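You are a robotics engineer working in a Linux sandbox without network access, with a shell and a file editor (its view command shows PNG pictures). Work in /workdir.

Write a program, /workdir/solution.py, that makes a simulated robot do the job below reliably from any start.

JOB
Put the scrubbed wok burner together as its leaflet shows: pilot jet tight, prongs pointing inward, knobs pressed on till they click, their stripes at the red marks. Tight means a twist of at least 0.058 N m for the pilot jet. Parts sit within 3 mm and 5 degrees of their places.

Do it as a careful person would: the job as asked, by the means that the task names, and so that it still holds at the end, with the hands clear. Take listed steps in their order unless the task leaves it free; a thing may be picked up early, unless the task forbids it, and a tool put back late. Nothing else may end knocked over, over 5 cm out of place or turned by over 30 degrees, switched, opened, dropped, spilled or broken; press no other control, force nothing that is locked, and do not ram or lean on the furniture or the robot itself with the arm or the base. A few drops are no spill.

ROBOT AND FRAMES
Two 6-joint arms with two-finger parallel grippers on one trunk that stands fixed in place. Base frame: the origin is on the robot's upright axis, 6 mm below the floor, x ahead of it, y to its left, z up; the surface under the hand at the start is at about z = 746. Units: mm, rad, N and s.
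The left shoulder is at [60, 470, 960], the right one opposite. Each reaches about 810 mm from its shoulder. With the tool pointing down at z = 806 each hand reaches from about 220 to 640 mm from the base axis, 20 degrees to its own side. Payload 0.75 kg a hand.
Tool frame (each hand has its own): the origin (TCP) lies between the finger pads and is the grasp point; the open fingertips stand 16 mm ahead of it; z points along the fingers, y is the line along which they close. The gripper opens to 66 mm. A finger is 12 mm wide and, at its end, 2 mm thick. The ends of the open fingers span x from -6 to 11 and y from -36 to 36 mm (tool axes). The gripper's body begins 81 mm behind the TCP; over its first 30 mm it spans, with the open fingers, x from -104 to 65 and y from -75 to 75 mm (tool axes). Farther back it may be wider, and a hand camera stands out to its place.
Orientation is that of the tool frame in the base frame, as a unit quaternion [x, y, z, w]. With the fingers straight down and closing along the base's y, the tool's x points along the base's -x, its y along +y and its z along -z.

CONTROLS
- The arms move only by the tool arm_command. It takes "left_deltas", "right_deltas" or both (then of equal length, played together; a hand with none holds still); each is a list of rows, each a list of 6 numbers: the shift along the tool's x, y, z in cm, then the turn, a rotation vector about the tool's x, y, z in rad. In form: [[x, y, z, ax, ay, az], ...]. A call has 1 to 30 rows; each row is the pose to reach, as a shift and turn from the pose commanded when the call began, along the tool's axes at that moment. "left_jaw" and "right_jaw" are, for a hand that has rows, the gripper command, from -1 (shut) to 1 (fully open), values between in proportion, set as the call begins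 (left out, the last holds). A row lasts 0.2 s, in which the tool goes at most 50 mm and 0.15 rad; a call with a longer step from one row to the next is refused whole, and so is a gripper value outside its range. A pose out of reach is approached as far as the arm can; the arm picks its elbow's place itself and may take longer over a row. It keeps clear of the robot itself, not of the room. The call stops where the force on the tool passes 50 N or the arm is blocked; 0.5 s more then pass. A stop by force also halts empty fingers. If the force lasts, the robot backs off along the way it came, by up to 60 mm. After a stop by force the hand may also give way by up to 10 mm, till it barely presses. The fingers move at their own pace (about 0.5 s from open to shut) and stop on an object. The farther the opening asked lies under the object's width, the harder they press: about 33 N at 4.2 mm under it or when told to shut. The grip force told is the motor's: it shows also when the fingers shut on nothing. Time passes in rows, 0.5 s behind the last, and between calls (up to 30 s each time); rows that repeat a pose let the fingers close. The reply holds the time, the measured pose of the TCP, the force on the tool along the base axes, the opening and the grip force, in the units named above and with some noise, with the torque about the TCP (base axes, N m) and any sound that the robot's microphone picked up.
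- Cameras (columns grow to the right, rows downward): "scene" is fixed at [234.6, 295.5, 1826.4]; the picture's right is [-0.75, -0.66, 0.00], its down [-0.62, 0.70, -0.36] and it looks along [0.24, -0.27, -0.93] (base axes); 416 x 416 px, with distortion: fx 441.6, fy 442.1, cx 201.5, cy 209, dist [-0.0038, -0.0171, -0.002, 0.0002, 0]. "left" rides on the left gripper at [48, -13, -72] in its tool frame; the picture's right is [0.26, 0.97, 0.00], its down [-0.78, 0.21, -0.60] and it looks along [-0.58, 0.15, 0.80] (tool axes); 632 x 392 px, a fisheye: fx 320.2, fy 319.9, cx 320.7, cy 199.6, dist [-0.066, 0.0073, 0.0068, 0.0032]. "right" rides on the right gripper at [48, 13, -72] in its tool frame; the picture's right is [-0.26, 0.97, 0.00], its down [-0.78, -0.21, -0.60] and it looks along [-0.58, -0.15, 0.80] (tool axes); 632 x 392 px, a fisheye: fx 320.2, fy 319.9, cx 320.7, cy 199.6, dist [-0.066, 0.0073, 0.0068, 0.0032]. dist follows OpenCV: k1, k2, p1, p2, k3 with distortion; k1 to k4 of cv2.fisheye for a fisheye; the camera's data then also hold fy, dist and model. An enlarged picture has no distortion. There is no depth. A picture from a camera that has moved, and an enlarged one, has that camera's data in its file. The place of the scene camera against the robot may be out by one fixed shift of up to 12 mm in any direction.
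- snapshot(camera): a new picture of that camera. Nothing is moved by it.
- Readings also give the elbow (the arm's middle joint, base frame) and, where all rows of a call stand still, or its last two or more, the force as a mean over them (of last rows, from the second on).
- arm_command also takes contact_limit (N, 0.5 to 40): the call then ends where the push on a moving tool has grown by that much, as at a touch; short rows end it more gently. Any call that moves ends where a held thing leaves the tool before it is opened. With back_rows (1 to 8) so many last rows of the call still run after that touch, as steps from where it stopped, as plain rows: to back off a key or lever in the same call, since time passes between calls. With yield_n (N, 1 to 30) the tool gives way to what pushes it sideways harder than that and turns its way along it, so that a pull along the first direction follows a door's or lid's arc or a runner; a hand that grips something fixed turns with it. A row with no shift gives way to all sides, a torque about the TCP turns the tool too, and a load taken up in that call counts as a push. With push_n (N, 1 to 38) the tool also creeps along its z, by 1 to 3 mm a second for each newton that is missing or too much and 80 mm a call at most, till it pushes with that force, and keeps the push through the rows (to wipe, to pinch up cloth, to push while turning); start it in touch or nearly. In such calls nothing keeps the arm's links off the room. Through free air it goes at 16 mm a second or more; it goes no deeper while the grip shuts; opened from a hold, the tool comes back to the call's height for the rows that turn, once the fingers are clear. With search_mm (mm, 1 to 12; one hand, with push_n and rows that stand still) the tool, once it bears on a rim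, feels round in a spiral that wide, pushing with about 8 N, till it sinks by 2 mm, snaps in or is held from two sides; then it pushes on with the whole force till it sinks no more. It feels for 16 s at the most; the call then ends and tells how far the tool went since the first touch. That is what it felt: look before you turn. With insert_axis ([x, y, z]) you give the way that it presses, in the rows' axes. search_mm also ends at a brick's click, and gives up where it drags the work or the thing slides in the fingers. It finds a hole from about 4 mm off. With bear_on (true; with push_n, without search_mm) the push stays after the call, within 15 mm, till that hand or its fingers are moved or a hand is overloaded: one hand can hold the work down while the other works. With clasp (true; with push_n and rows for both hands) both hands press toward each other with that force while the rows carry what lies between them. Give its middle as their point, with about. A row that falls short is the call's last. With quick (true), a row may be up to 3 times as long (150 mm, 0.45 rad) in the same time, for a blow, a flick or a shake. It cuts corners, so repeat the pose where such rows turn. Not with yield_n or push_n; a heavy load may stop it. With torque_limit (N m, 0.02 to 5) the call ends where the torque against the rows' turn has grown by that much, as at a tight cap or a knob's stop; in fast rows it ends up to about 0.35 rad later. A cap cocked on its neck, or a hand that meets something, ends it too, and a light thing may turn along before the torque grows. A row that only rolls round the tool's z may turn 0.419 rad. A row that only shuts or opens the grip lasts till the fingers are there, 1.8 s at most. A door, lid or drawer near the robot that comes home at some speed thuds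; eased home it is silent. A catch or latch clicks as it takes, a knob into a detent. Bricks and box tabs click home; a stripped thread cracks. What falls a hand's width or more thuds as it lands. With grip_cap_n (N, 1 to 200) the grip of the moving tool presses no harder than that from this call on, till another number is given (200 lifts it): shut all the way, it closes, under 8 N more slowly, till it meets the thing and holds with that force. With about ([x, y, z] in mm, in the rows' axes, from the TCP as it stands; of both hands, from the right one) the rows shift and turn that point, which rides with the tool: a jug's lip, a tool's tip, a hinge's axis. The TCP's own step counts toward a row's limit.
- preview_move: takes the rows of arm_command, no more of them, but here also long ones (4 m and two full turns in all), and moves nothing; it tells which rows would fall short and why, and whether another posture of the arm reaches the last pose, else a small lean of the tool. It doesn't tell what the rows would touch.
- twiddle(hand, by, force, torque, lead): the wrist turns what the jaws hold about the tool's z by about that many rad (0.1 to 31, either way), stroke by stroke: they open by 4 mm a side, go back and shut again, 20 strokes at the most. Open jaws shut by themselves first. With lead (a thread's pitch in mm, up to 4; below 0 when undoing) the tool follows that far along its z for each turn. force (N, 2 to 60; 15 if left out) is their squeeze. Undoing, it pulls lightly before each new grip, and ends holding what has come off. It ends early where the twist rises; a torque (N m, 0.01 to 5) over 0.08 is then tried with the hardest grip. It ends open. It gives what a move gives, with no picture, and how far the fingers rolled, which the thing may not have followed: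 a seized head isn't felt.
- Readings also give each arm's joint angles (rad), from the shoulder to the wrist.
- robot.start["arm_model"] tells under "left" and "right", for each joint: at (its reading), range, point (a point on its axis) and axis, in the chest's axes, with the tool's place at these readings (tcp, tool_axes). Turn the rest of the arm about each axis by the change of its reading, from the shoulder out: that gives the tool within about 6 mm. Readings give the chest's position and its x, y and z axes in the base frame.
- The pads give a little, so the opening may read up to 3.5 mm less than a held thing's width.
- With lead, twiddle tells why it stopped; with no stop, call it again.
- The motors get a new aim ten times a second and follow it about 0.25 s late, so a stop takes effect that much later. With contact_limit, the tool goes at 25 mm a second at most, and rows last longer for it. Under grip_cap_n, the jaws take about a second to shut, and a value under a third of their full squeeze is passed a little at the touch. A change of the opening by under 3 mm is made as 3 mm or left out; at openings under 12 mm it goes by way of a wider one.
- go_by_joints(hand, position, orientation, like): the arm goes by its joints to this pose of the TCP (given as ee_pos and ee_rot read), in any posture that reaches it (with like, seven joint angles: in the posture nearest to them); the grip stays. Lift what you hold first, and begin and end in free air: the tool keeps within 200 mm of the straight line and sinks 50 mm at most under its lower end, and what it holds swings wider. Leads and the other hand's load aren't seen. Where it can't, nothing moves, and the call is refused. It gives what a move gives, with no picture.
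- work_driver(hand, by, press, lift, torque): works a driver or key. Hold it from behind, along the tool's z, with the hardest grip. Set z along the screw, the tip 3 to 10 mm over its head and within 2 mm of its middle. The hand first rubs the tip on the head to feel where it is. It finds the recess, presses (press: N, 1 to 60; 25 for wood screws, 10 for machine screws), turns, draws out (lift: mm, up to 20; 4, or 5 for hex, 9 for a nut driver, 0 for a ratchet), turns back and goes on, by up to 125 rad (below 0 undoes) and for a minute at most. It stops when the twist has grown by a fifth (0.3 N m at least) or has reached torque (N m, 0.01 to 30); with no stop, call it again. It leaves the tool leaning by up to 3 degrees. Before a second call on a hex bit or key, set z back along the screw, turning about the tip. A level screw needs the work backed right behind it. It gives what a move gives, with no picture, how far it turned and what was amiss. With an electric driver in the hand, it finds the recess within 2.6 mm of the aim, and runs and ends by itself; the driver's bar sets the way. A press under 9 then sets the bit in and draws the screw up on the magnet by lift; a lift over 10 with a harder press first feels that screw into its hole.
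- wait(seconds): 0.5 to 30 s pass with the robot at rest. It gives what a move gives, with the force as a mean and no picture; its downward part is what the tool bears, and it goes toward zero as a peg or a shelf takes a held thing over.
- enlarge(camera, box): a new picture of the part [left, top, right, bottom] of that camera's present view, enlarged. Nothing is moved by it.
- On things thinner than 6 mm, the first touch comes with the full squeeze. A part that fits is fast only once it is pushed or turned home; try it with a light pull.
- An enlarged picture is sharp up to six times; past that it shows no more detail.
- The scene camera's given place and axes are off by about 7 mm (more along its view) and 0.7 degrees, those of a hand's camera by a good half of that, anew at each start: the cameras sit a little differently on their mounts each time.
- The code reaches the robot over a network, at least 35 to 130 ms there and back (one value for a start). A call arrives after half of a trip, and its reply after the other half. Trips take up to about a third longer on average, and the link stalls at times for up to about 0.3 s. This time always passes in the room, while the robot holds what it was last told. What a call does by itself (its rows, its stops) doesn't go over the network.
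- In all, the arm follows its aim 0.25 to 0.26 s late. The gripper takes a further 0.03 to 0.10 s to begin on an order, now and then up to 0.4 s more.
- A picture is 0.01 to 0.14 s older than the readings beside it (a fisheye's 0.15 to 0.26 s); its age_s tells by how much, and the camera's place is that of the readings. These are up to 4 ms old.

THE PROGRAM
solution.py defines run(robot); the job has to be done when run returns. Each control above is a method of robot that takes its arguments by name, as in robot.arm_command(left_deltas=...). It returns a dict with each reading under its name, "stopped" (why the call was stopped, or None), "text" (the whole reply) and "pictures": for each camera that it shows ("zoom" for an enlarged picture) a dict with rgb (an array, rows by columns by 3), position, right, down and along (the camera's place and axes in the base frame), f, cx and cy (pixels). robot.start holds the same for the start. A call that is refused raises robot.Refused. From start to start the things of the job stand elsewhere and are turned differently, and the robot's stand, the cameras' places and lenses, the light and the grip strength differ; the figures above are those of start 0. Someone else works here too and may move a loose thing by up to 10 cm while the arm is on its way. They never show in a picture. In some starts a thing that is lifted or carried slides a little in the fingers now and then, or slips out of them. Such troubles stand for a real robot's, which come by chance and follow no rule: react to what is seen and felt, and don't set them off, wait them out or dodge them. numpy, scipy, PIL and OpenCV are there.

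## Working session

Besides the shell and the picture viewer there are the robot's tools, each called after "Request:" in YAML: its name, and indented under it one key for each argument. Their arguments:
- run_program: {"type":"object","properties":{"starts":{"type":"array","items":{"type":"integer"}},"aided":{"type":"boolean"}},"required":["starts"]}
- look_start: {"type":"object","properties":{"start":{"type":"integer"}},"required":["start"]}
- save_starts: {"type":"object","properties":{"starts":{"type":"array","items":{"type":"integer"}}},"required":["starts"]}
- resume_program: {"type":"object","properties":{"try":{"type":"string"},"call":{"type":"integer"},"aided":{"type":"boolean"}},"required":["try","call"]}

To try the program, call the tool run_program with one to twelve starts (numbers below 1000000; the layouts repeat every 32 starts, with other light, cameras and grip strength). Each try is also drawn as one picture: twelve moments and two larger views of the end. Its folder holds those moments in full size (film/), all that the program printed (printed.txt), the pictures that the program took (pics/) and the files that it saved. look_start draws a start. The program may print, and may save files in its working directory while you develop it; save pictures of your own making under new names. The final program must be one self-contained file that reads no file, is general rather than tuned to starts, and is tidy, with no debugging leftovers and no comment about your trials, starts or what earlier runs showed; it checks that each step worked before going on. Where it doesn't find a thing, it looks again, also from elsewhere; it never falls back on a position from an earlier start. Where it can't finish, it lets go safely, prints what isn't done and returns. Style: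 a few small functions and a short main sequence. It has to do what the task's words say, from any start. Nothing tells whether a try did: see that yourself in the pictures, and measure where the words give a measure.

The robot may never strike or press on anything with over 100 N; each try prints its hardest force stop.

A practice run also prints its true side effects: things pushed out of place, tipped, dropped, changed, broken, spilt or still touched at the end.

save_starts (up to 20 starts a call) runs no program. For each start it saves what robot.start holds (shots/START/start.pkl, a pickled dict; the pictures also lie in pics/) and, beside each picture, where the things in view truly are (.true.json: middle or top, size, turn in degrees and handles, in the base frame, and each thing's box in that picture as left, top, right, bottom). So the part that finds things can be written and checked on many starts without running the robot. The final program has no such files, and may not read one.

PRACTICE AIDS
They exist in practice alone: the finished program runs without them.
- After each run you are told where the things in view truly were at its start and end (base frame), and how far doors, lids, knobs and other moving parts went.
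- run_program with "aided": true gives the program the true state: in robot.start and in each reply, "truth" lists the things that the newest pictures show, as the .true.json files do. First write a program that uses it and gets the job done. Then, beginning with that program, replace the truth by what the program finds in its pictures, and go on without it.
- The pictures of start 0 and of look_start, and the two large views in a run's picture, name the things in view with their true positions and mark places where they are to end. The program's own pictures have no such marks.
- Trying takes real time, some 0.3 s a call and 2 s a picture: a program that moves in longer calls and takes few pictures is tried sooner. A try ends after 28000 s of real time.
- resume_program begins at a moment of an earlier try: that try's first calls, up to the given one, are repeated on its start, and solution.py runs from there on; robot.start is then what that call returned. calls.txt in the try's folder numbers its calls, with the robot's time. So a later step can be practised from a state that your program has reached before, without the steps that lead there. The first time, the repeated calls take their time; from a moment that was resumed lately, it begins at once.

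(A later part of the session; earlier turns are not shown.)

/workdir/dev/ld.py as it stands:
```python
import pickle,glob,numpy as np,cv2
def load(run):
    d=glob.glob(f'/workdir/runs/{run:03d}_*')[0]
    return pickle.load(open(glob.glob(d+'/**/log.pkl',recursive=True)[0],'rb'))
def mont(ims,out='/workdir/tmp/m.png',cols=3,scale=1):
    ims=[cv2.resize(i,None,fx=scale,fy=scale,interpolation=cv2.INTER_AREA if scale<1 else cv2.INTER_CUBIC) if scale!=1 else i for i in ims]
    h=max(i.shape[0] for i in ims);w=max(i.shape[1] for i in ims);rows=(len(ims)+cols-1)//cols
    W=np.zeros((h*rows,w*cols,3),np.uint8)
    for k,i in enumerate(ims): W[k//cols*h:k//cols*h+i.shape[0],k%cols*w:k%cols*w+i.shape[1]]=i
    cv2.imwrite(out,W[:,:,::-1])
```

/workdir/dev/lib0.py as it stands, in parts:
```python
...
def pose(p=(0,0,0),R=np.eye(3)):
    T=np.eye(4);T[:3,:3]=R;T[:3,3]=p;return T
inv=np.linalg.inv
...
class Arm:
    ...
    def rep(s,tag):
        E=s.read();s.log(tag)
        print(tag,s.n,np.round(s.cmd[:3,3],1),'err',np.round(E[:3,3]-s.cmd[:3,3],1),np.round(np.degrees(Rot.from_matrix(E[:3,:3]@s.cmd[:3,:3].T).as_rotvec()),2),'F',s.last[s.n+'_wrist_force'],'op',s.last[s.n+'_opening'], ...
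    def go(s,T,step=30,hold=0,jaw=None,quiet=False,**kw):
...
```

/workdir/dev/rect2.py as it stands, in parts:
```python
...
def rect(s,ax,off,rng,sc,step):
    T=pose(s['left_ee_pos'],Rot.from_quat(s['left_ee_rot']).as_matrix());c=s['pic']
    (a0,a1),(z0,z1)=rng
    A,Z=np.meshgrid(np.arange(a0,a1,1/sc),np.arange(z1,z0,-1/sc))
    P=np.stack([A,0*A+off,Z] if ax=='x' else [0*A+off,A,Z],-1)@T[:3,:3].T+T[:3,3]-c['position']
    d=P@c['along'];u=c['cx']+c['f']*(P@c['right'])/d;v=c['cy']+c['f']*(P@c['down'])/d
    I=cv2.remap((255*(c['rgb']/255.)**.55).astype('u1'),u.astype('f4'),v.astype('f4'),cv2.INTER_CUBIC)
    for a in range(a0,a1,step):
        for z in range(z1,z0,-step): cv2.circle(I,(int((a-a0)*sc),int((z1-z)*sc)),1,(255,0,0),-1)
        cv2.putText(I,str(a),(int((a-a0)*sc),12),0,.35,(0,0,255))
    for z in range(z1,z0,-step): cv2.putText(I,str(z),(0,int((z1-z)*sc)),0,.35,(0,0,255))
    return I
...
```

View /workdir/tmp/m.png

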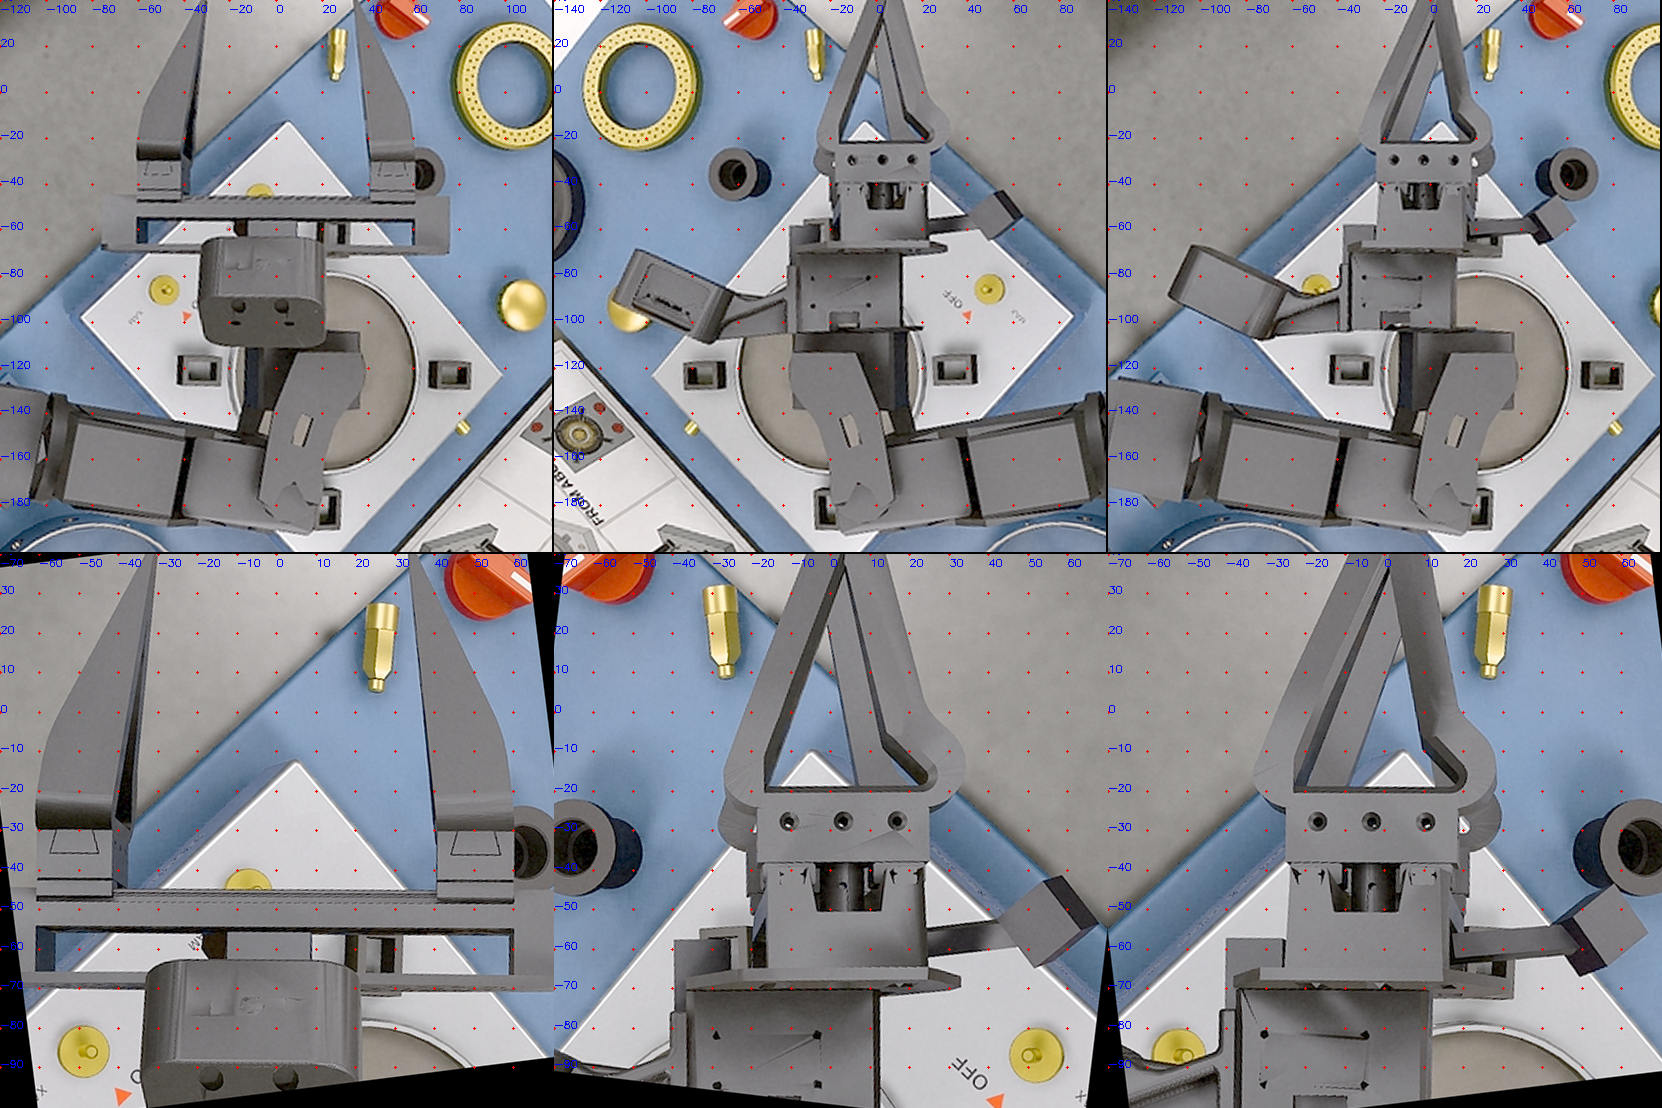

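```bash
cd /workdir/dev
cat > geo.py <<'E'
"""Assembles the wok burner: every part is found, gripped and seated by fitting its shape to the cameras' pictures."""
import itertools

import cv2
import numpy as np
from numpy.linalg import inv, norm
from scipy.spatial import cKDTree
from scipy.spatial.transform import Rotation

# ---------------------------------------------------------------- poses (4 x 4, mm)

DEG = np.pi / 180


def shift(x=0.0, y=0.0, z=0.0):
    T = np.eye(4)
    T[:3, 3] = x, y, z
    return T


def motion(twist):
    """The pose for three shifts and a rotation vector."""
    T = shift(*twist[:3])
    T[:3, :3] = Rotation.from_rotvec(twist[3:]).as_matrix()
    return T


def twist_of(T):
    return np.r_[T[:3, 3], Rotation.from_matrix(T[:3, :3]).as_rotvec()]


def turn(axis, angle):
    T, c, s = np.eye(4), np.cos(angle), np.sin(angle)
    i, j = {"x": (1, 2), "y": (2, 0), "z": (0, 1)}[axis]
    T[i, i], T[i, j], T[j, i], T[j, j] = c, -s, s, c
    return T


def apply(T, points):
    return np.asarray(points, float) @ T[:3, :3].T + T[:3, 3]


def unit(v):
    return v / np.maximum(norm(v, axis=-1, keepdims=True), 1e-9)


def about(point, T):
    """The motion T, done about a point."""
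    return shift(*point) @ T @ shift(*-np.asarray(point, float))


# ---------------------------------------------------------------- shapes

# How each material looks: brightness, yellowness, redness.
IRON, BRASS, STEEL, BOWL = (.22, 0, 0), (.7, .6, 0), (.8, 0, 0), (.42, .08, 0)
RED, WHITE, BLUE, BENCH, MIRROR = (.45, .3, .8), (.9, 0, 0), (.55, -.4, -.1), (.7, 0, 0), (.5, -.1, 0)


def lathe(profile, sides=48):
    """Rings of a body of revolution; the profile (radius, height) runs outward along its foot first."""
    a = np.arange(sides) * 2 * np.pi / sides
    return np.array([np.c_[r * np.cos(a), r * np.sin(a), np.full(sides, z)] for r, z in profile])


def boxes(*levels):
    """Rings of a stack of rectangles (x0, x1, y0, y1, z)."""
    return np.array([[(x0, y0, z), (x1, y0, z), (x1, y1, z), (x0, y1, z)] for x0, x1, y0, y1, z in levels], float)


def capped(rings, centre=None):
    """Closes both ends of a stack of rings."""
    ends = [np.tile(r.mean(0) if centre is None else [*centre, r[0, 2]], (len(r), 1)) for r in (rings[0], rings[-1])]
    return np.array([ends[0], *rings, ends[1]])


def block(x0, x1, y0, y1, z0, z1):
    return capped(boxes((x0, x1, y0, y1, z0), (x0, x1, y0, y1, z1)))


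class Shape:
    """A surface of quads, made of pieces (rings, look), with its edges and a cloud of points on it."""

    def __init__(self, *pieces):
        quads, looks, edges, sides = [], [], [], []
        for rings, look in pieces:
            ahead = np.roll(rings, -1, 1)
            q = np.stack([rings[:-1], ahead[:-1], ahead[1:], rings[1:]], 2)
            n = unit(np.cross(q[:, :, 2] - q[:, :, 0], q[:, :, 3] - q[:, :, 1]))
            none = np.zeros_like(n[:1])
            edges += [np.stack([rings, ahead], 2), np.stack([rings[:-1], rings[1:]], 2)]
            sides += [np.stack([np.r_[none, n], np.r_[n, none]], 2), np.stack([np.roll(n, 1, 1), n], 2)]
            quads.append(q.reshape(-1, 4, 3))
            looks.append(np.tile(look, (len(quads[-1]), 1)))
        self.quads, self.looks = np.concatenate(quads), np.concatenate(looks)
        self.normals = unit(np.cross(self.quads[:, 2] - self.quads[:, 0], self.quads[:, 3] - self.quads[:, 1]))
        self.edges = np.concatenate([e.reshape(-1, 2, 3) for e in edges])
        self.sides = np.concatenate([s.reshape(-1, 2, 3) for s in sides])
        self.sharp = (self.sides[:, 0] * self.sides[:, 1]).sum(1) < .9
        corners = self.quads.reshape(-1, 3)
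        self.middle = (corners.min(0) + corners.max(0)) / 2
        self.radius = norm(corners - self.middle, axis=1).max()

    def cloud(self, spacing):
        points = []
        for a, b, c, d in self.quads:
            s = np.linspace(0, 1, int(max(norm(b - a), norm(c - d)) / spacing) + 2)[:, None, None]
            t = np.linspace(0, 1, int(max(norm(d - a), norm(c - b)) / spacing) + 2)[None, :, None]
            points.append(((a + s * (b - a)) * (1 - t) + (d + s * (c - d)) * t).reshape(-1, 3))
        points = np.concatenate(points)
        return points[np.unique(np.round(points / (.8 * spacing)), axis=0, return_index=True)[1]]


def cast(eye, rays, things):
    """Distance and shaded look of what each ray meets among the things (shape, pose)."""
    depth, look = np.full(len(rays), np.inf), np.full((len(rays), 3), np.nan)
    for shape, T in things:
        origin, d = apply(inv(T), eye), rays @ T[:3, :3]
        to = shape.middle - origin
        near = np.flatnonzero((d @ to > np.sqrt(max(to @ to - shape.radius ** 2, 0))) | (norm(to) < shape.radius))
        height = ((shape.quads[:, 0] - origin) * shape.normals).sum(1)
        front = np.flatnonzero(height < -1e-6)
        if not len(near) or not len(front):
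            continue
        q, d32 = shape.quads[front] - origin, d[near].astype("f4")
        walls = np.cross(np.roll(q, -1, 1), q).astype("f4")
        inside = d32 @ walls[:, 0].T >= 0
        for k in (1, 2, 3):
            inside &= d32 @ walls[:, k].T >= 0
        ray, face = np.nonzero(inside)
        ray, face = near[ray], front[face]
        t = height[face] / np.minimum((d[ray] * shape.normals[face]).sum(1), -1e-9)
        order = np.argsort(-t)
        order = order[t[order] < depth[ray[order]]]
        ray, face = ray[order], face[order]
        depth[ray], look[ray] = t[order], shape.looks[face]
        look[ray, 0] *= .6 + .4 * np.maximum(shape.normals[face] @ T[2, :3], 0)
    return depth, look


E
cat > vis.py <<'E'
# ---------------------------------------------------------------- pictures and fitting

class Picture:
    """A camera's picture, as brightness, yellowness and redness, with its lens and its pose."""

    def __init__(self, data, pose=None):
        self.given = shift(*data["position"])
        self.given[:3, :3] = Rotation.from_matrix(np.c_[data["right"], data["down"], data["along"]]).as_matrix()
        self.pose = self.given if pose is None else pose
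        self.focus = np.array([data["f"], data.get("fy", data["f"])])
        self.centre = np.array([data["cx"], data["cy"]])
        self.fisheye = data["dist"] if data.get("model") == "fisheye" else None
        self.rgb = data["rgb"]
        r, g, b = cv2.split(cv2.GaussianBlur(self.rgb.astype("f4") / 255, (0, 0), .8))
        top = np.maximum(np.maximum(r, g), b) + .15
        self.look = cv2.merge([np.sqrt((r + g + b) / 3 + .01), (np.minimum(r, g) - b + .3 * (r - b)) / top, (r - g) / top])
        self.size = np.array(self.rgb.shape[1::-1])

    def project(self, points):
        p = apply(inv(self.pose), points)
        if self.fisheye is None:
            return self.centre + self.focus * p[..., :2] / np.maximum(p[..., 2:], 1e-3)
        r = norm(p[..., :2], axis=-1, keepdims=True) + 1e-9
        a = np.minimum(np.arctan2(r, p[..., 2:]), 1.3)
        return self.centre + self.focus * p[..., :2] / r * a * np.polyval([*self.fisheye[::-1], 1], a * a)

    def holds(self, pixels, margin=3):
        inside = ((pixels > margin) & (pixels < self.size - 1 - margin)).all(-1)
        return inside if self.fisheye is None else inside & (norm(pixels - self.centre, axis=-1) < 305)

    def at(self, pixels):
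        flat = pixels.reshape(len(pixels), -1, 2).astype("f4")
        return cv2.remap(self.look, flat, None, cv2.INTER_LINEAR, borderMode=cv2.BORDER_REPLICATE).reshape(*pixels.shape[:-1], 3)


class Outline:
    """Points on the edges that some things should show in a picture, and the change of look across each."""

    def __init__(self, picture, things, others=(), masks=(), count=500):
        self.picture, eye = picture, picture.pose[:3, 3]
        ends = []
        for shape, T in things:
            facing = (shape.sides * (apply(inv(T), eye) - shape.edges[:, :1])).sum(2) > 0
            shown = np.where(shape.sharp, facing.any(1), facing[:, 0] != facing[:, 1])
            ends.append(apply(T, shape.edges[shown]))
        ends = np.concatenate(ends)
        a, b = ends[:, 0], ends[:, 1]
        length = norm(unit(b - eye) - unit(a - eye), axis=1) * picture.focus[0]
        length *= picture.holds(picture.project((a + b) / 2)) | (length > 40)
        marks = np.arange(1.5, length.sum(), max(3, length.sum() / (2 * count)))
        k = np.searchsorted(np.cumsum(length), marks)
        along = (np.cumsum(length)[k] - marks) / length[k]
        points, tangent = b[k] + along[:, None] * (a - b)[k], unit(b - a)[k]
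        keep = picture.holds(picture.project(points))
        points, tangent = points[keep], tangent[keep]
        rays, distance = unit(points - eye), norm(points - eye, axis=1)
        across = unit(np.cross(rays, tangent)) / picture.focus[0]
        fan = np.concatenate([rays, rays - 1.6 * across, rays + 1.6 * across])
        depth, look = cast(eye, fan, [*things, *others])
        depth, look = depth.reshape(3, -1), look.reshape(3, -1, 3)
        step = look[2] - look[1]
        keep = (depth[0] > distance - .5) & (depth[1:].max(0) > distance - 6) & ~(norm(step, axis=1) < .035)
        keep &= cast(eye, rays, masks)[0] > distance - 4
        self.points, self.step = points[keep], step[keep]
        self.normal = unit(picture.project(self.points + (across * distance[:, None])[keep]) - picture.project(self.points))
        self.weight = np.clip(np.nan_to_num(norm(self.step, axis=1), nan=.2) / .3, .3, 1)

    def response(self, pixels):
        """How well the picture changes as expected at these pixels (points x places x 2), from 0 to 1."""
        n = self.normal[:, None]
        change = self.picture.at(pixels + n) - self.picture.at(pixels - n)
        signed, size = (change * unit(np.nan_to_num(self.step))[:, None]).sum(2), norm(change, axis=2)
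        return np.where(np.isnan(self.step[:, :1]), .7 * size, np.maximum(signed, 0) + .15 * size)

    def peaks(self, points, reach):
        """Offsets along the normals and strengths of the four best edges near each point."""
        s = np.arange(-reach - 1, reach + 1.1, .5 if reach < 8 else 1)
        start = self.picture.project(points)
        line = start[:, None] + s[None, :, None] * self.normal[:, None]
        side = self.normal[:, None, ::-1] * [1.2, -1.2]
        r = (self.response(line - side) + self.response(line) + self.response(line + side)) / 3
        a, b, c = r[:, :-2], r[:, 1:-1], r[:, 2:]
        strength = np.where((b > a) & (b >= c), b, 0)
        place = s[1:-1] + (s[1] - s[0]) * np.clip((c - a) / (2 * np.maximum(2 * b - a - c, 1e-9)), -.5, .5)
        best = np.argsort(-strength, 1)[:, :4]
        strength = np.take_along_axis(strength, best, 1) / (.06 * self.weight[:, None])
        return (start * self.normal).sum(1)[:, None] + np.take_along_axis(place, best, 1), strength ** 2 / (1 + strength ** 2)

    def slide(self, reach, stride=1):
        """The shift in the picture, within reach, at which the outline fits best, and its score."""
        g = np.arange(-reach, reach + 1, stride)
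        shifts = np.stack(np.meshgrid(g, g), 2).reshape(-1, 2)
        r = self.response(self.picture.project(self.points)[:, None] + shifts) / (.06 * self.weight[:, None])
        score = self.weight @ (r * r / (1 + r * r)) / (self.weight.sum() + 3)
        return shifts[score.argmax()], score.max()


def fit(pictures, things, others=(), masks=(), pivot=None, sigma=(10, .1), reaches=(12, 5, 3), count=500):
    """The rigid motion of the things that makes their edges meet those in the pictures, its score and covariance.

    sigma gives the spread expected of the shift and of the turn about the pivot, as two or six numbers."""
    pivot = apply(things[0][1], things[0][0].middle) if pivot is None else pivot
    prior = np.diag(np.repeat(sigma, 6 // len(sigma)) ** -2.)
    x, score, info = np.zeros(6), 0., prior
    for reach in reaches:
        M = about(pivot, motion(x))
        outlines = [Outline(p, [(s, M @ T) for s, T in things], others, masks, count) for p in pictures]
        outlines = [(o, apply(inv(M), o.points), *o.peaks(o.points, reach)) for o in outlines if len(o.points) > 5]
        if not outlines:
            return M, 0., inv(prior)
        for width in np.geomspace(reach / 2, max(reach / 6, .7), 5):
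            M, info, pull, met, due = about(pivot, motion(x)), prior.copy(), -prior @ x, 0, 3
            for o, points, places, strength in outlines:
                p = apply(M, points)
                now = o.picture.project(p)
                slope = np.stack([((o.picture.project(p + .01 * e) - now) * o.normal).sum(1) * 100 for e in np.eye(3)], 1)
                J = np.c_[slope, np.cross(p - pivot - x[:3], slope)]
                gap = places - (now * o.normal).sum(1)[:, None]
                w = strength * np.exp(-gap ** 2 / (2 * width ** 2))
                w *= (o.weight / (w.sum(1) + .15) / (4 * width ** 2))[:, None]
                info += J.T @ (J * w.sum(1)[:, None])
                pull += J.T @ (w * gap).sum(1)
                met += o.weight @ (strength * np.exp(-gap ** 2 / 4.5)).max(1)
                due += o.weight.sum()
            step = np.linalg.solve(info, pull)
            x, score = np.r_[x[:3] + step[:3], twist_of(motion(step) @ motion(x))[3:]], met / due
    return about(pivot, motion(x)), score, inv(info)


E
cat > models.py <<'E'
from core import *
P0=dict(
 body=dict(H=34,x0=-160,x1=110,w=110,fz=2,r0=74,r1=78,rz=8,c0=28,c1=32,cz=9,mr=9,mz=29,mc=2,mh=4,sx=-65,sf=6.5,sfz=4,sr=3,sz=16,sc=.9,kx=-132,ky=50,kr=11.5,kz=4,ksr=3,ksz=17,kc=.9,R=104,a=15,b=11,ai=11,bi=6.7,oz=20,tx0=-111,tx1=-104,tw=4),
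 inner=dict(r=16,z1=22,z2=36,R=21,H=40,ri=13,c=1),
 crown=dict(rs=12,z1=8,R=21,z2=18,H=23,r3=17,z3=20.8,r4=9,z4=22.5),
 ring=dict(ri=32.5,R=53,z1=24,r2=50,z2=26,r3=46,rl=37,z3=26,H=33,rli=33.5),
 flame=dict(ri=38,R=53,z1=13,r2=50,H=16),
 guard=dict(ri=79,R=81,H=46),
 jet=dict(R=7.5,z1=12,h=7.4,z2=28,z3=34,h2=4,rn=3.5,z4=39,rt=2.6,H=40,rb=3.3),
 knob=dict(R=18,z1=11,r2=17,z2=12,fa=19,fb=6,H=30,ta=17,tb=4.7,s0=3,s1=16,sw=1.7),
 prong=dict(a=10,t=6,z1=60,x2=45,z2=72,z3=80,x4=0,H=82,z5=74,b=10),
)
def body(H,x0,x1,w,fz,r0,r1,rz,c0,c1,cz,mr,mz,mc,mh,sx,sf,sfz,sr,sz,sc,kx,ky,kr,kz,ksr,ksz,kc,R,a,b,ai,bi,oz,tx0,tx1,tw):
    p=[(block(x0,x1,-w,w,-H,0),STEEL),(lathe([(r0,fz),(0,fz)]),BOWL),(lathe([(r1,0),(r1,rz),(r0,rz),(r0,fz)]),STEEL),
       (lathe([(c1,fz),(c1,cz),(c0,cz),(c0,fz)],32),IRON),(lathe([(mr,fz),(mr,mz-mc),(mr-mc,mz),(mh,mz)],20),BRASS),(lathe([(mh,mz),(0,mz)],20),IRON),
       (lathe([(sf,fz),(sf,sfz),(sr,sfz),(sr,sz-sc),(sr-sc,sz),(0,sz)],16)+[sx,0,0],BRASS)]
    for s in (-1,1):
        p.append((lathe([(kr,0),(kr,kz),(ksr,kz),(ksr,ksz-kc),(ksr-kc,ksz),(0,ksz)],20)+[kx,s*ky,0],BRASS))
        t=np.array([(tx0,0,.05),(tx1,-tw,.05),(tx1,tw,.05)])+[0,s*ky,0]
        p.append((capped(t[None])[1:],RED))
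    for k in range(4):
        p.append((apply(turn('z',(k+.5)*np.pi/2)@shift(R),boxes((-a,a,-b,b,0),(-a,a,-b,b,oz),(-ai,ai,-bi,bi,oz),(-ai,ai,-bi,bi,0))),IRON))
    return Shape(*p)
def inner(r,z1,z2,R,H,ri,c): return Shape((lathe([(9.5,0),(r,0),(r,z1),(R,z2),(R,H),(ri+c,H),(ri,H-c),(ri,20),(9.5,20),(9.5,0)],32),IRON))
def crown(rs,z1,R,z2,H,r3,z3,r4,z4): return Shape((lathe([(0,0),(rs,0),(rs,z1),(R,z1),(R,z2),(r3,z3),(r4,z4),(0,H)],32),BRASS))
def ring(ri,R,z1,r2,z2,r3,rl,z3,H,rli): return Shape((lathe([(ri,0),(R,0),(R,z1),(r2,z2),(r3,z2),(rl,z3),(rl,H),(rli,H),(rli,z3),(ri,z3),(ri,0)]),IRON))
def flame(ri,R,z1,r2,H): return Shape((lathe([(ri,0),(R,0),(R,z1),(r2,H),(ri,H),(ri,0)]),BRASS))
def guard(ri,R,H): return Shape((lathe([(ri,H),(ri,0),(R,0),(R,H)],64),MIRROR),(lathe([(R,H),(ri,H)],64),WHITE))
def jet(R,z1,h,z2,z3,h2,rn,z4,rt,H,rb):
    return Shape((lathe([(0,0),(rb,0)],16),IRON),(lathe([(rb,0),(R,0),(R,z1),(0,z1)],24),BRASS),(lathe([(h,z1),(h,z2),(h2,z3),(0,z3)],6),BRASS),(lathe([(rn,z3),(rn,z4),(rt,H),(0,H)],16),BRASS))
def knob(R,z1,r2,z2,fa,fb,H,ta,tb,s0,s1,sw):
    return Shape((lathe([(0,0),(R,0),(R,z1),(r2,z2),(0,z2)],32),RED),(capped(boxes((-fa,fa,-fb,fb,z2),(-ta,ta,-tb,tb,H))),RED),(capped(boxes((s0,s1,-sw,sw,H+.05)))[1:],WHITE))
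def prong(a,t,z1,x2,z2,z3,x4,H,z5,b):
    o=np.array([(-a,0),(b,0),(b,z1),(x2,z2),(x2,z3),(x4,H),(-a,z5)])
    return Shape((apply(turn('x',np.pi/2),capped(np.array([np.c_[o,np.full(len(o),s)] for s in(-t,t)]),(0,70))),IRON))
def bench(H=34):
    return Shape((block(-170+25*-1+0,170-25,-370,370,-H-12,-H),BLUE),(block(-500,400,-700,700,-H-40,-H-12),BENCH))
def finger(op,g=0):
    lv=[(-21,21,6.5,27,-70),(-27,32,5,27,-45),(-22,24,3.8,20,-27),(-13,15,2,11,-7),(-1,6,0,2,16)]
    r=capped(boxes(*[(x0-g,x1+g,op/2+y0-g,op/2+y1+g,z+(g if z>0 else 0)) for x0,x1,y0,y1,z in lv]))
    return Shape((r,IRON),((r*[1,-1,1])[:,::-1],IRON))
def draw(pic,outl,scale=1,gamma=.7):
    I=(255*(pic.rgb/255.)**gamma).astype('u1')
    if scale!=1: I=cv2.resize(I,None,fx=scale,fy=scale,interpolation=cv2.INTER_CUBIC)
    for o in outl:
        if not len(o.points): continue
        pl,st=o.peaks(o.points,3);now=pic.project(o.points)
        good=(st*np.exp(-(pl-(now*o.normal).sum(1)[:,None])**2/4.5)).max(1)
        for p,g in zip(now,good): cv2.circle(I,tuple(int(v) for v in ((p+.5)*scale-.5)*16),16,(0,255,0) if g>.4 else (255,0,255),-1,cv2.LINE_AA,4)
    return I
E
cat geo.py vis.py > core.py
cat > t1.py <<'E'
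from models import *
from ld import *
import time
np.set_printoptions(suppress=True,linewidth=200,precision=2)
B=shift(548,9,757+34)@turn('z',-2*DEG)@shift(17.5)
sh=body(**P0['body']);be=bench()
out=[]
L=load(6);S=[l for l in L if l['tag']=='shot']
def coarse(pic,things,others,masks,reach,stride):
    o=Outline(pic,things,others,masks,150);d,sc=o.slide(reach,stride)
    c=pic.project(o.points).mean(0)
    w=np.array([d[1],-d[0],0])/pic.focus[0]
    pic.pose=pic.pose@motion(np.r_[0,0,0,w])
    return d,sc
for i in [1]+list(range(15,70,2)):
    s=S[i];pic=Picture(s['pic']);t=time.time()
    masks=[]
    if s['cam']!='scene':
        n=s['hand'];T=shift(*s[n+'_ee_pos']);T[:3,:3]=Rotation.from_quat(s[n+'_ee_rot']).as_matrix();CT=inv(pic.given)@T
    m=lambda:[(finger(66,3),pic.pose@CT)] if s['cam']!='scene' else []
    d,sc=coarse(pic,[(sh,B)],[(be,B)],m(),50,2)
    for rs in ((14,8),(5,3)):
        M,score,cov=fit([pic],[(sh,B)],[(be,B)],m(),sigma=(15,.1),reaches=rs);pic.pose=inv(M)@pic.pose
    E=pic.pose@inv(pic.given)
    print(i,s['cam'],d,round(sc,2),round(score,2),pic.pose[:3,3]-pic.given[:3,3],twist_of(E)[3:]/DEG,round(time.time()-t,2))
    out.append(draw(pic,[Outline(pic,[(sh,B)],[(be,B)],m())]))
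mont([out[i] for i in(1,2,15,16)],cols=2)
E
python3 t1.py
```

```text
1 scene [18 -8] 0.59 0.76 [10.87 18.6   5.15] [ 0.06  0.01 -0.64] 0.16
15 left [22 -4] 0.34 0.52 [ 0.71 -1.68 -2.71] [ 1.89 -1.68 -5.69] 0.1
17 left [  8 -32] 0.21 0.26 [-3.29 -2.73 -1.54] [-2.37  0.72 -2.18] 0.09
19 left [10  6] 0.35 0.56 [-13.08  -0.85 -16.17] [ 1.08 -5.67 -4.01] 0.09
21 left [-18  -8] 0.28 0.3 [ 8.08 -7.06 -3.65] [-0.17  2.4  -2.27] 0.1
23 left [6 6] 0.37 0.57 [-11.54  -4.23 -10.99] [ 2.26 -4.87 -4.49] 0.1
25 left [16 10] 0.39 0.62 [-10.54  -1.14 -11.07] [ 1.35 -4.35 -5.34] 0.09
27 left [8 2] 0.28 0.39 [-4.48 -8.73 -2.03] [ 3.35 -3.54 -3.15] 0.1
29 left [-14 -20] 0.36 0.36 [ -6.11 -10.96  -4.52] [ 0.07 -0.69 -1.42] 0.09
31 left [12 -6] 0.26 0.34 [ -4.09 -13.22  -3.06] [ 4.27 -2.35 -3.34] 0.09
33 left [ 18 -22] 0.29 0.33 [21.59  7.    8.96] [-3.53  5.9  -4.32] 0.09
35 left [ 6 -4] 0.29 0.57 [ 2.09 -6.06 -6.34] [ 2.31 -3.18 -5.58] 0.09
37 left [22 -6] 0.34 0.44 [-1.37 -8.29 -6.51] [ 1.83 -2.23 -3.16] 0.09
39 left [16 16] 0.38 0.49 [-14.34  -1.06  -4.97] [ 0.52 -4.01 -5.6 ] 0.09
41 left [18  0] 0.29 0.39 [-5.63 -8.97 -3.2 ] [ 3.12 -3.45 -3.41] 0.09
43 right [14  0] 0.25 0.34 [ -6.55  -3.1  -10.74] [ 2.46 -0.84 -2.77] 0.1
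45 right [ 8 10] 0.32 0.49 [  3.3    2.23 -11.16] [ 1.71 -0.48 -2.47] 0.09
47 right [18  8] 0.3 0.56 [  0.21   1.83 -16.17] [ 0.43  1.09 -2.98] 0.09
49 right [26  6] 0.35 0.51 [  1.38   2.02 -14.48] [ 0.06  1.32 -2.63] 0.09
51 right [ 0 12] 0.38 0.46 [ 0.36  5.94 -8.22] [ 0.03  1.22 -2.64] 0.1
53 right [ 8 -6] 0.3 0.6 [  1.07   1.78 -15.54] [ 0.75  0.41 -3.22] 0.09
55 right [20  4] 0.46 0.48 [  2.78  -0.02 -11.38] [ 1.55  0.92 -1.89] 0.09
57 right [16 10] 0.43 0.57 [  4.06   1.5  -13.08] [ 0.54  0.68 -2.92] 0.09
59 right [-2 -6] 0.21 0.46 [ -4.59  -1.06 -15.4 ] [ 0.6   0.54 -2.72] 0.1
61 right [32 14] 0.34 0.57 [  2.88   0.74 -12.47] [-0.62  0.24 -3.35] 0.08
63 right [ 2 12] 0.37 0.48 [-2.6   5.67 -6.02] [-1.05  1.99 -2.57] 0.09
65 right [22 10] 0.4 0.58 [  2.     1.67 -15.35] [ 0.15 -0.22 -3.38] 0.1
67 right [ 8 14] 0.45 0.52 [-4.86  4.98 -0.66] [-1.98 -1.17 -3.75] 0.1
69 right [20 10] 0.25 0.46 [ -0.02  -4.21 -12.06] [ 2.49  1.23 -2.82] 0.09
```

View /workdir/tmp/m.png

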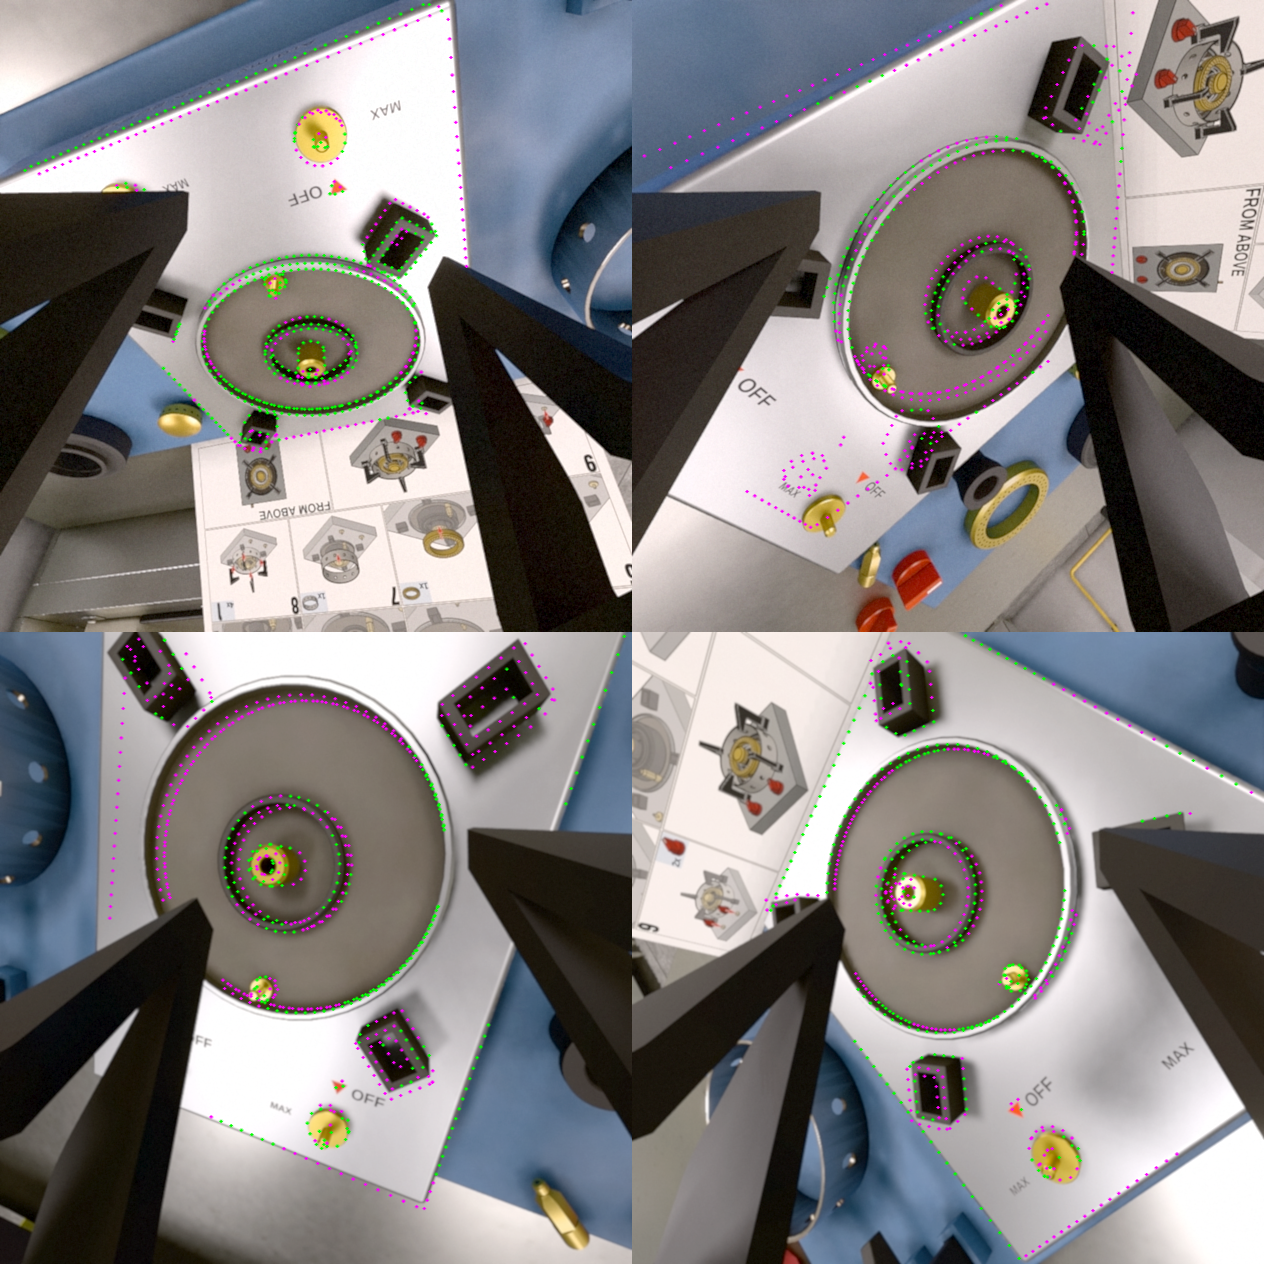

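```bash
cd /workdir/dev; cat > ba.py <<'E'
from models import *
from ld import *
import time,json,os
np.set_printoptions(suppress=True,linewidth=200,precision=2)
def reading(s):
    n=s['hand'];T=shift(*s[n+'_ee_pos']);T[:3,:3]=Rotation.from_quat(s[n+'_ee_rot']).as_matrix();return T
class V:
    def __init__(s,e):
        s.e=e;s.pic=Picture(e['pic']);s.hand=e['cam']!='scene'
        if s.hand: s.CT=inv(s.pic.given)@reading(e);s.f=finger(e[e['hand']+'_opening'],3)
    def masks(s): return [(s.f,s.pic.pose@s.CT)] if s.hand else []
def lock(v,things,others,reach=40,yaws=(-7,-4,-1,2,5),base=None):
    pic=v.pic;best=(-1,None);base=pic.given if base is None else base
    c=apply(things[0][1],things[0][0].middle)
    for y in (yaws if v.hand else (0,)):
        pic.pose=about(c,turn('z',y*DEG))@base
        o=Outline(pic,things,others,v.masks(),120)
        if len(o.points)<10: continue
        d,sc=o.slide(reach*max(1,int(pic.focus[0]/500)),2*max(1,int(pic.focus[0]/500)))
        pic.pose=pic.pose@motion(np.r_[0,0,0,np.array([d[1],-d[0],0])/pic.focus[0]])
        for rs in ((16,10),(10,6),(5,3)):
            M,score,cov=fit([pic],things,others,v.masks(),sigma=(15,.1),reaches=rs,count=300);pic.pose=inv(M)@pic.pose
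        if score>best[0]: best=(score,pic.pose)
    if best[1] is not None: pic.pose=best[1]
    return best[0]
def bundle(views,fn,P,T,others,fixed=(),reaches=(8,6,4,3,3),psig=1.5,camsig=(10,.1),Ts=None):
    P=dict(P);keys=[k for k in P if k not in fixed];n=len(keys)
    for reach in reaches:
        sh=fn(**P);dE=np.array([(fn(**{**P,k:P[k]+.01}).edges-sh.edges)*100 for k in keys])
        data=[]
        for vi,v in enumerate(views):
            if Ts is not None: T=Ts[vi]
            o=Outline(v.pic,[(sh,T)],others,v.masks(),900)
            if len(o.points)<10: data.append(None);continue
            p=apply(inv(T),o.points);a=sh.edges[:,0];d=sh.edges[:,1]-a
            f=np.clip(((p[:,None]-a)*d).sum(2)/np.maximum((d*d).sum(1),1e-9),0,1)
            k=norm(a+f[...,None]*d-p[:,None],axis=2).argmin(1);f=f[np.arange(len(p)),k]
            dP=(dE[:,k,0]*(1-f)[:,None]+dE[:,k,1]*f[:,None])@T[:3,:3].T
            data.append((o,dP,*o.peaks(o.points,reach*max(1,v.pic.focus[0]/800))))
        x=np.zeros(n);xs=np.zeros((len(views),6))
        for width0 in np.geomspace(reach/2,max(reach/5,.7),5):
            A=np.eye(n)/psig**2;b=-A@x;keep=[];sc=[]
            for i,(v,dd) in enumerate(zip(views,data)):
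                if dd is None: keep.append(None);sc.append(0);continue
                width=width0*max(1,v.pic.focus[0]/800)
                o,dP,places,st=dd;piv=o.points.mean(0)
                p=apply(about(piv,motion(xs[i])),o.points+np.tensordot(x,dP,1));now=v.pic.project(p)
                slope=np.stack([((v.pic.project(p+.01*e)-now)*o.normal).sum(1)*100 for e in np.eye(3)],1)
                J=np.c_[slope,np.cross(p-piv,slope)];K=np.einsum('kij,ij->ik',dP,slope)
                gap=places-(now*o.normal).sum(1)[:,None];w=st*np.exp(-gap**2/(2*width**2));w*=(o.weight/(w.sum(1)+.15)/(4*width**2))[:,None]
                W=w.sum(1)[:,None];r=(w*gap).sum(1);pr=np.diag(np.repeat(camsig,6//len(camsig))**-2.)
                Hi=inv(J.T@(J*W)+pr);G=J.T@(K*W);g=J.T@r-pr@xs[i]
                A+=K.T@(K*W)-G.T@Hi@G;b+=K.T@r-G.T@Hi@g;keep.append((Hi,G,g))
                sc.append(o.weight@(st*np.exp(-gap**2/4.5)).max(1)/o.weight.sum())
            dx=np.linalg.solve(A,b);x+=dx
            for i,kk in enumerate(keep):
                if kk: xs[i]+=kk[0]@(kk[2]-kk[1]@dx)
        for k,d in zip(keys,x): P[k]+=d
        for v,dd,xi in zip(views,data,xs):
            if dd: v.pic.pose=inv(about(dd[0].points.mean(0),motion(xi)))@v.pic.pose
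    sd=np.sqrt(np.diag(inv(A)))
    print('scores',np.array(sc));print(' '.join(f'{k}={P[k]:.2f}({s:.2f})' for k,s in zip(keys,sd)))
    return P
def getP():
    return json.load(open('P.json')) if os.path.exists('P.json') else P0
def putP(n,p):
    P=getP();P[n]=p;json.dump(P,open('P.json','w'))
B1=shift(548,9,757+34)@turn('z',-2*DEG)@shift(17.5)
E
cat > t2.py <<'E'
from ba import *
S=[l for l in load(6) if l['tag']=='shot'];be=[(bench(),B1)]
P=P0['body']
sc=[V(S[i]) for i in range(1,6)]
print(lock(sc[0],[(body(**P),B1)],be))
for v in sc[1:]: v.pic.pose=sc[0].pic.pose
P=bundle(sc[:1],body,P,B1,be,fixed=['H','fz','rz','cz','mz','sfz','sz','kz','ksz','oz','ky'],reaches=(6,4,3,3),camsig=(10,.005))
for v in sc[1:]: v.pic.pose=sc[0].pic.pose
P=bundle(sc,body,P,B1,be,fixed=['H','fz','rz','cz','mz','sfz','sz','kz','ksz','oz','ky'],reaches=(4,3,3),camsig=(10,.005))
hv=[V(S[i]) for i in range(15,70,2)]
for it in range(3):
    s=np.array([lock(v,[(body(**P),B1)],be) for v in hv]);print(s)
    good=[v for v,x in zip(hv,s) if x>np.median(s)-.08]
    P=bundle(good+sc,body,P,B1,be,fixed=['ky'])
putP('body',P)
sh=body(**P)
mont([draw(v.pic,[Outline(v.pic,[(sh,B1)],be,v.masks())]) for v in (hv[0],hv[1],hv[14],hv[15])],cols=2)
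pickle.dump([(v.pic.pose,x) for v,x in zip(hv,s)],open('hv6.pkl','wb'))
E
time python3 t2.py
```

```text
0.7602984130560344
scores [0.77]
x0=-160.84(0.59) x1=110.73(0.50) w=108.24(0.39) r0=73.96(0.29) r1=76.96(0.36) c0=28.20(0.33) c1=31.52(0.28) mr=9.06(0.38) mc=5.22(0.85) mh=5.68(0.69) sx=-64.62(0.60) sf=6.37(0.48) sr=2.46(0.72) sc=0.37(1.11) kx=-132.43(0.55) kr=11.13(0.25) ksr=1.83(0.70) kc=0.23(1.21) R=101.83(0.40) a=14.43(0.25) b=10.51(0.21) ai=10.92(0.38) bi=7.29(0.32) tx0=-111.48(1.32) tx1=-103.70(0.87) tw=4.45(1.10)
scores [0.77 0.56 0.63 0.63 0.61]
x0=-160.55(0.43) x1=110.14(0.34) w=108.29(0.28) r0=73.83(0.20) r1=76.68(0.22) c0=29.87(0.16) c1=31.18(0.16) mr=8.94(0.22) mc=9.33(1.02) mh=5.93(0.39) sx=-64.60(0.33) sf=6.35(0.25) sr=2.52(0.39) sc=0.19(0.61) kx=-132.25(0.40) kr=11.08(0.16) ksr=1.85(0.45) kc=-0.14(0.78) R=101.64(0.28) a=14.46(0.15) b=10.42(0.13) ai=10.98(0.22) bi=7.14(0.17) tx0=-111.44(1.14) tx1=-103.62(0.58) tw=4.43(0.78)
[0.59 0.4  0.65 0.63 0.6  0.58 0.56 0.62 0.55 0.61 0.6  0.57 0.53 0.53 0.43 0.57 0.58 0.57 0.51 0.59 0.53 0.57 0.51 0.56 0.48 0.55 0.54 0.54]
scores [0.7  0.78 0.73 0.76 0.78 0.66 0.79 0.71 0.75 0.72 0.72 0.72 0.67 0.72 0.76 0.71 0.63 0.78 0.66 0.72 0.68 0.72 0.72 0.63 0.71 0.77 0.67 0.73 0.7  0.68]
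H=25.08(0.24) x0=-157.92(0.10) x1=107.59(0.10) w=108.01(0.07) fz=1.01(0.05) r0=72.71(0.05) r1=77.45(0.05) rz=6.24(0.04) c0=26.94(0.04) c1=31.08(0.03) cz=5.94(0.07) mr=9.12(0.03) mz=25.52(0.28) mc=9.09(0.29) mh=1.68(0.18) sx=-63.94(0.06) sf=6.49(0.04) sfz=1.83(0.12) sr=2.64(0.06) sz=12.13(0.13) sc=0.38(0.10) kx=-130.70(0.09) kr=10.88(0.02) kz=3.32(0.08) ksr=2.54(0.05) ksz=15.02(0.12) kc=0.28(0.08) R=100.91(0.06) a=14.32(0.02) b=10.32(0.02) ai=10.50(0.05) bi=6.52(0.04) oz=15.38(0.05) tx0=-109.92(0.22) tx1=-102.91(0.10) tw=4.20(0.14)
[0.69 0.32 0.78 0.73 0.75 0.77 0.66 0.79 0.71 0.75 0.71 0.72 0.72 0.67 0.35 0.71 0.76 0.71 0.63 0.78 0.67 0.71 0.67 0.7  0.67 0.71 0.62 0.7 ]
scores [0.7  0.78 0.74 0.76 0.78 0.67 0.79 0.71 0.76 0.72 0.73 0.71 0.67 0.72 0.76 0.73 0.78 0.66 0.71 0.68 0.71 0.68 0.72 0.71 0.77 0.67 0.74 0.69 0.69]
H=25.66(0.27) x0=-157.72(0.10) x1=107.70(0.10) w=108.02(0.07) fz=1.04(0.05) r0=72.74(0.05) r1=77.46(0.05) rz=6.24(0.04) c0=26.88(0.04) c1=31.09(0.03) cz=6.04(0.07) mr=9.12(0.03) mz=24.63(0.16) mc=8.24(0.16) mh=0.59(0.18) sx=-63.98(0.06) sf=6.48(0.04) sfz=1.85(0.13) sr=2.63(0.06) sz=12.20(0.13) sc=0.34(0.10) kx=-130.75(0.09) kr=10.89(0.02) kz=3.30(0.08) ksr=2.51(0.05) ksz=15.02(0.13) kc=0.25(0.08) R=100.93(0.06) a=14.33(0.02) b=10.33(0.02) ai=10.50(0.05) bi=6.52(0.04) oz=15.40(0.05) tx0=-109.92(0.21) tx1=-102.95(0.10) tw=4.21(0.14)
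[0.69 0.32 0.77 0.73 0.76 0.77 0.66 0.79 0.31 0.75 0.7  0.73 0.71 0.67 0.35 0.72 0.76 0.72 0.63 0.78 0.67 0.7  0.67 0.71 0.67 0.71 0.62 0.69]
scores [0.7  0.78 0.74 0.76 0.78 0.67 0.79 0.76 0.72 0.73 0.72 0.66 0.72 0.76 0.73 0.64 0.78 0.67 0.71 0.68 0.72 0.68 0.73 0.71 0.77 0.67 0.73 0.69 0.69]
H=25.26(0.26) x0=-157.67(0.10) x1=107.66(0.10) w=108.00(0.07) fz=0.98(0.05) r0=72.72(0.05) r1=77.47(0.05) rz=6.18(0.04) c0=26.91(0.04) c1=31.07(0.03) cz=5.91(0.07) mr=9.12(0.04) mz=24.85(0.18) mc=8.47(0.17) mh=1.12(0.28) sx=-63.94(0.06) sf=6.49(0.04) sfz=1.74(0.13) sr=2.63(0.06) sz=12.07(0.13) sc=0.34(0.10) kx=-130.73(0.09) kr=10.90(0.02) kz=3.18(0.08) ksr=2.53(0.05) ksz=14.87(0.13) kc=0.29(0.08) R=100.92(0.06) a=14.32(0.03) b=10.31(0.02) ai=10.49(0.05) bi=6.51(0.04) oz=15.36(0.05) tx0=-109.97(0.22) tx1=-102.94(0.10) tw=4.20(0.15)
real	1m25.677s
user	2m38.594s
sys	0m5.043s
```

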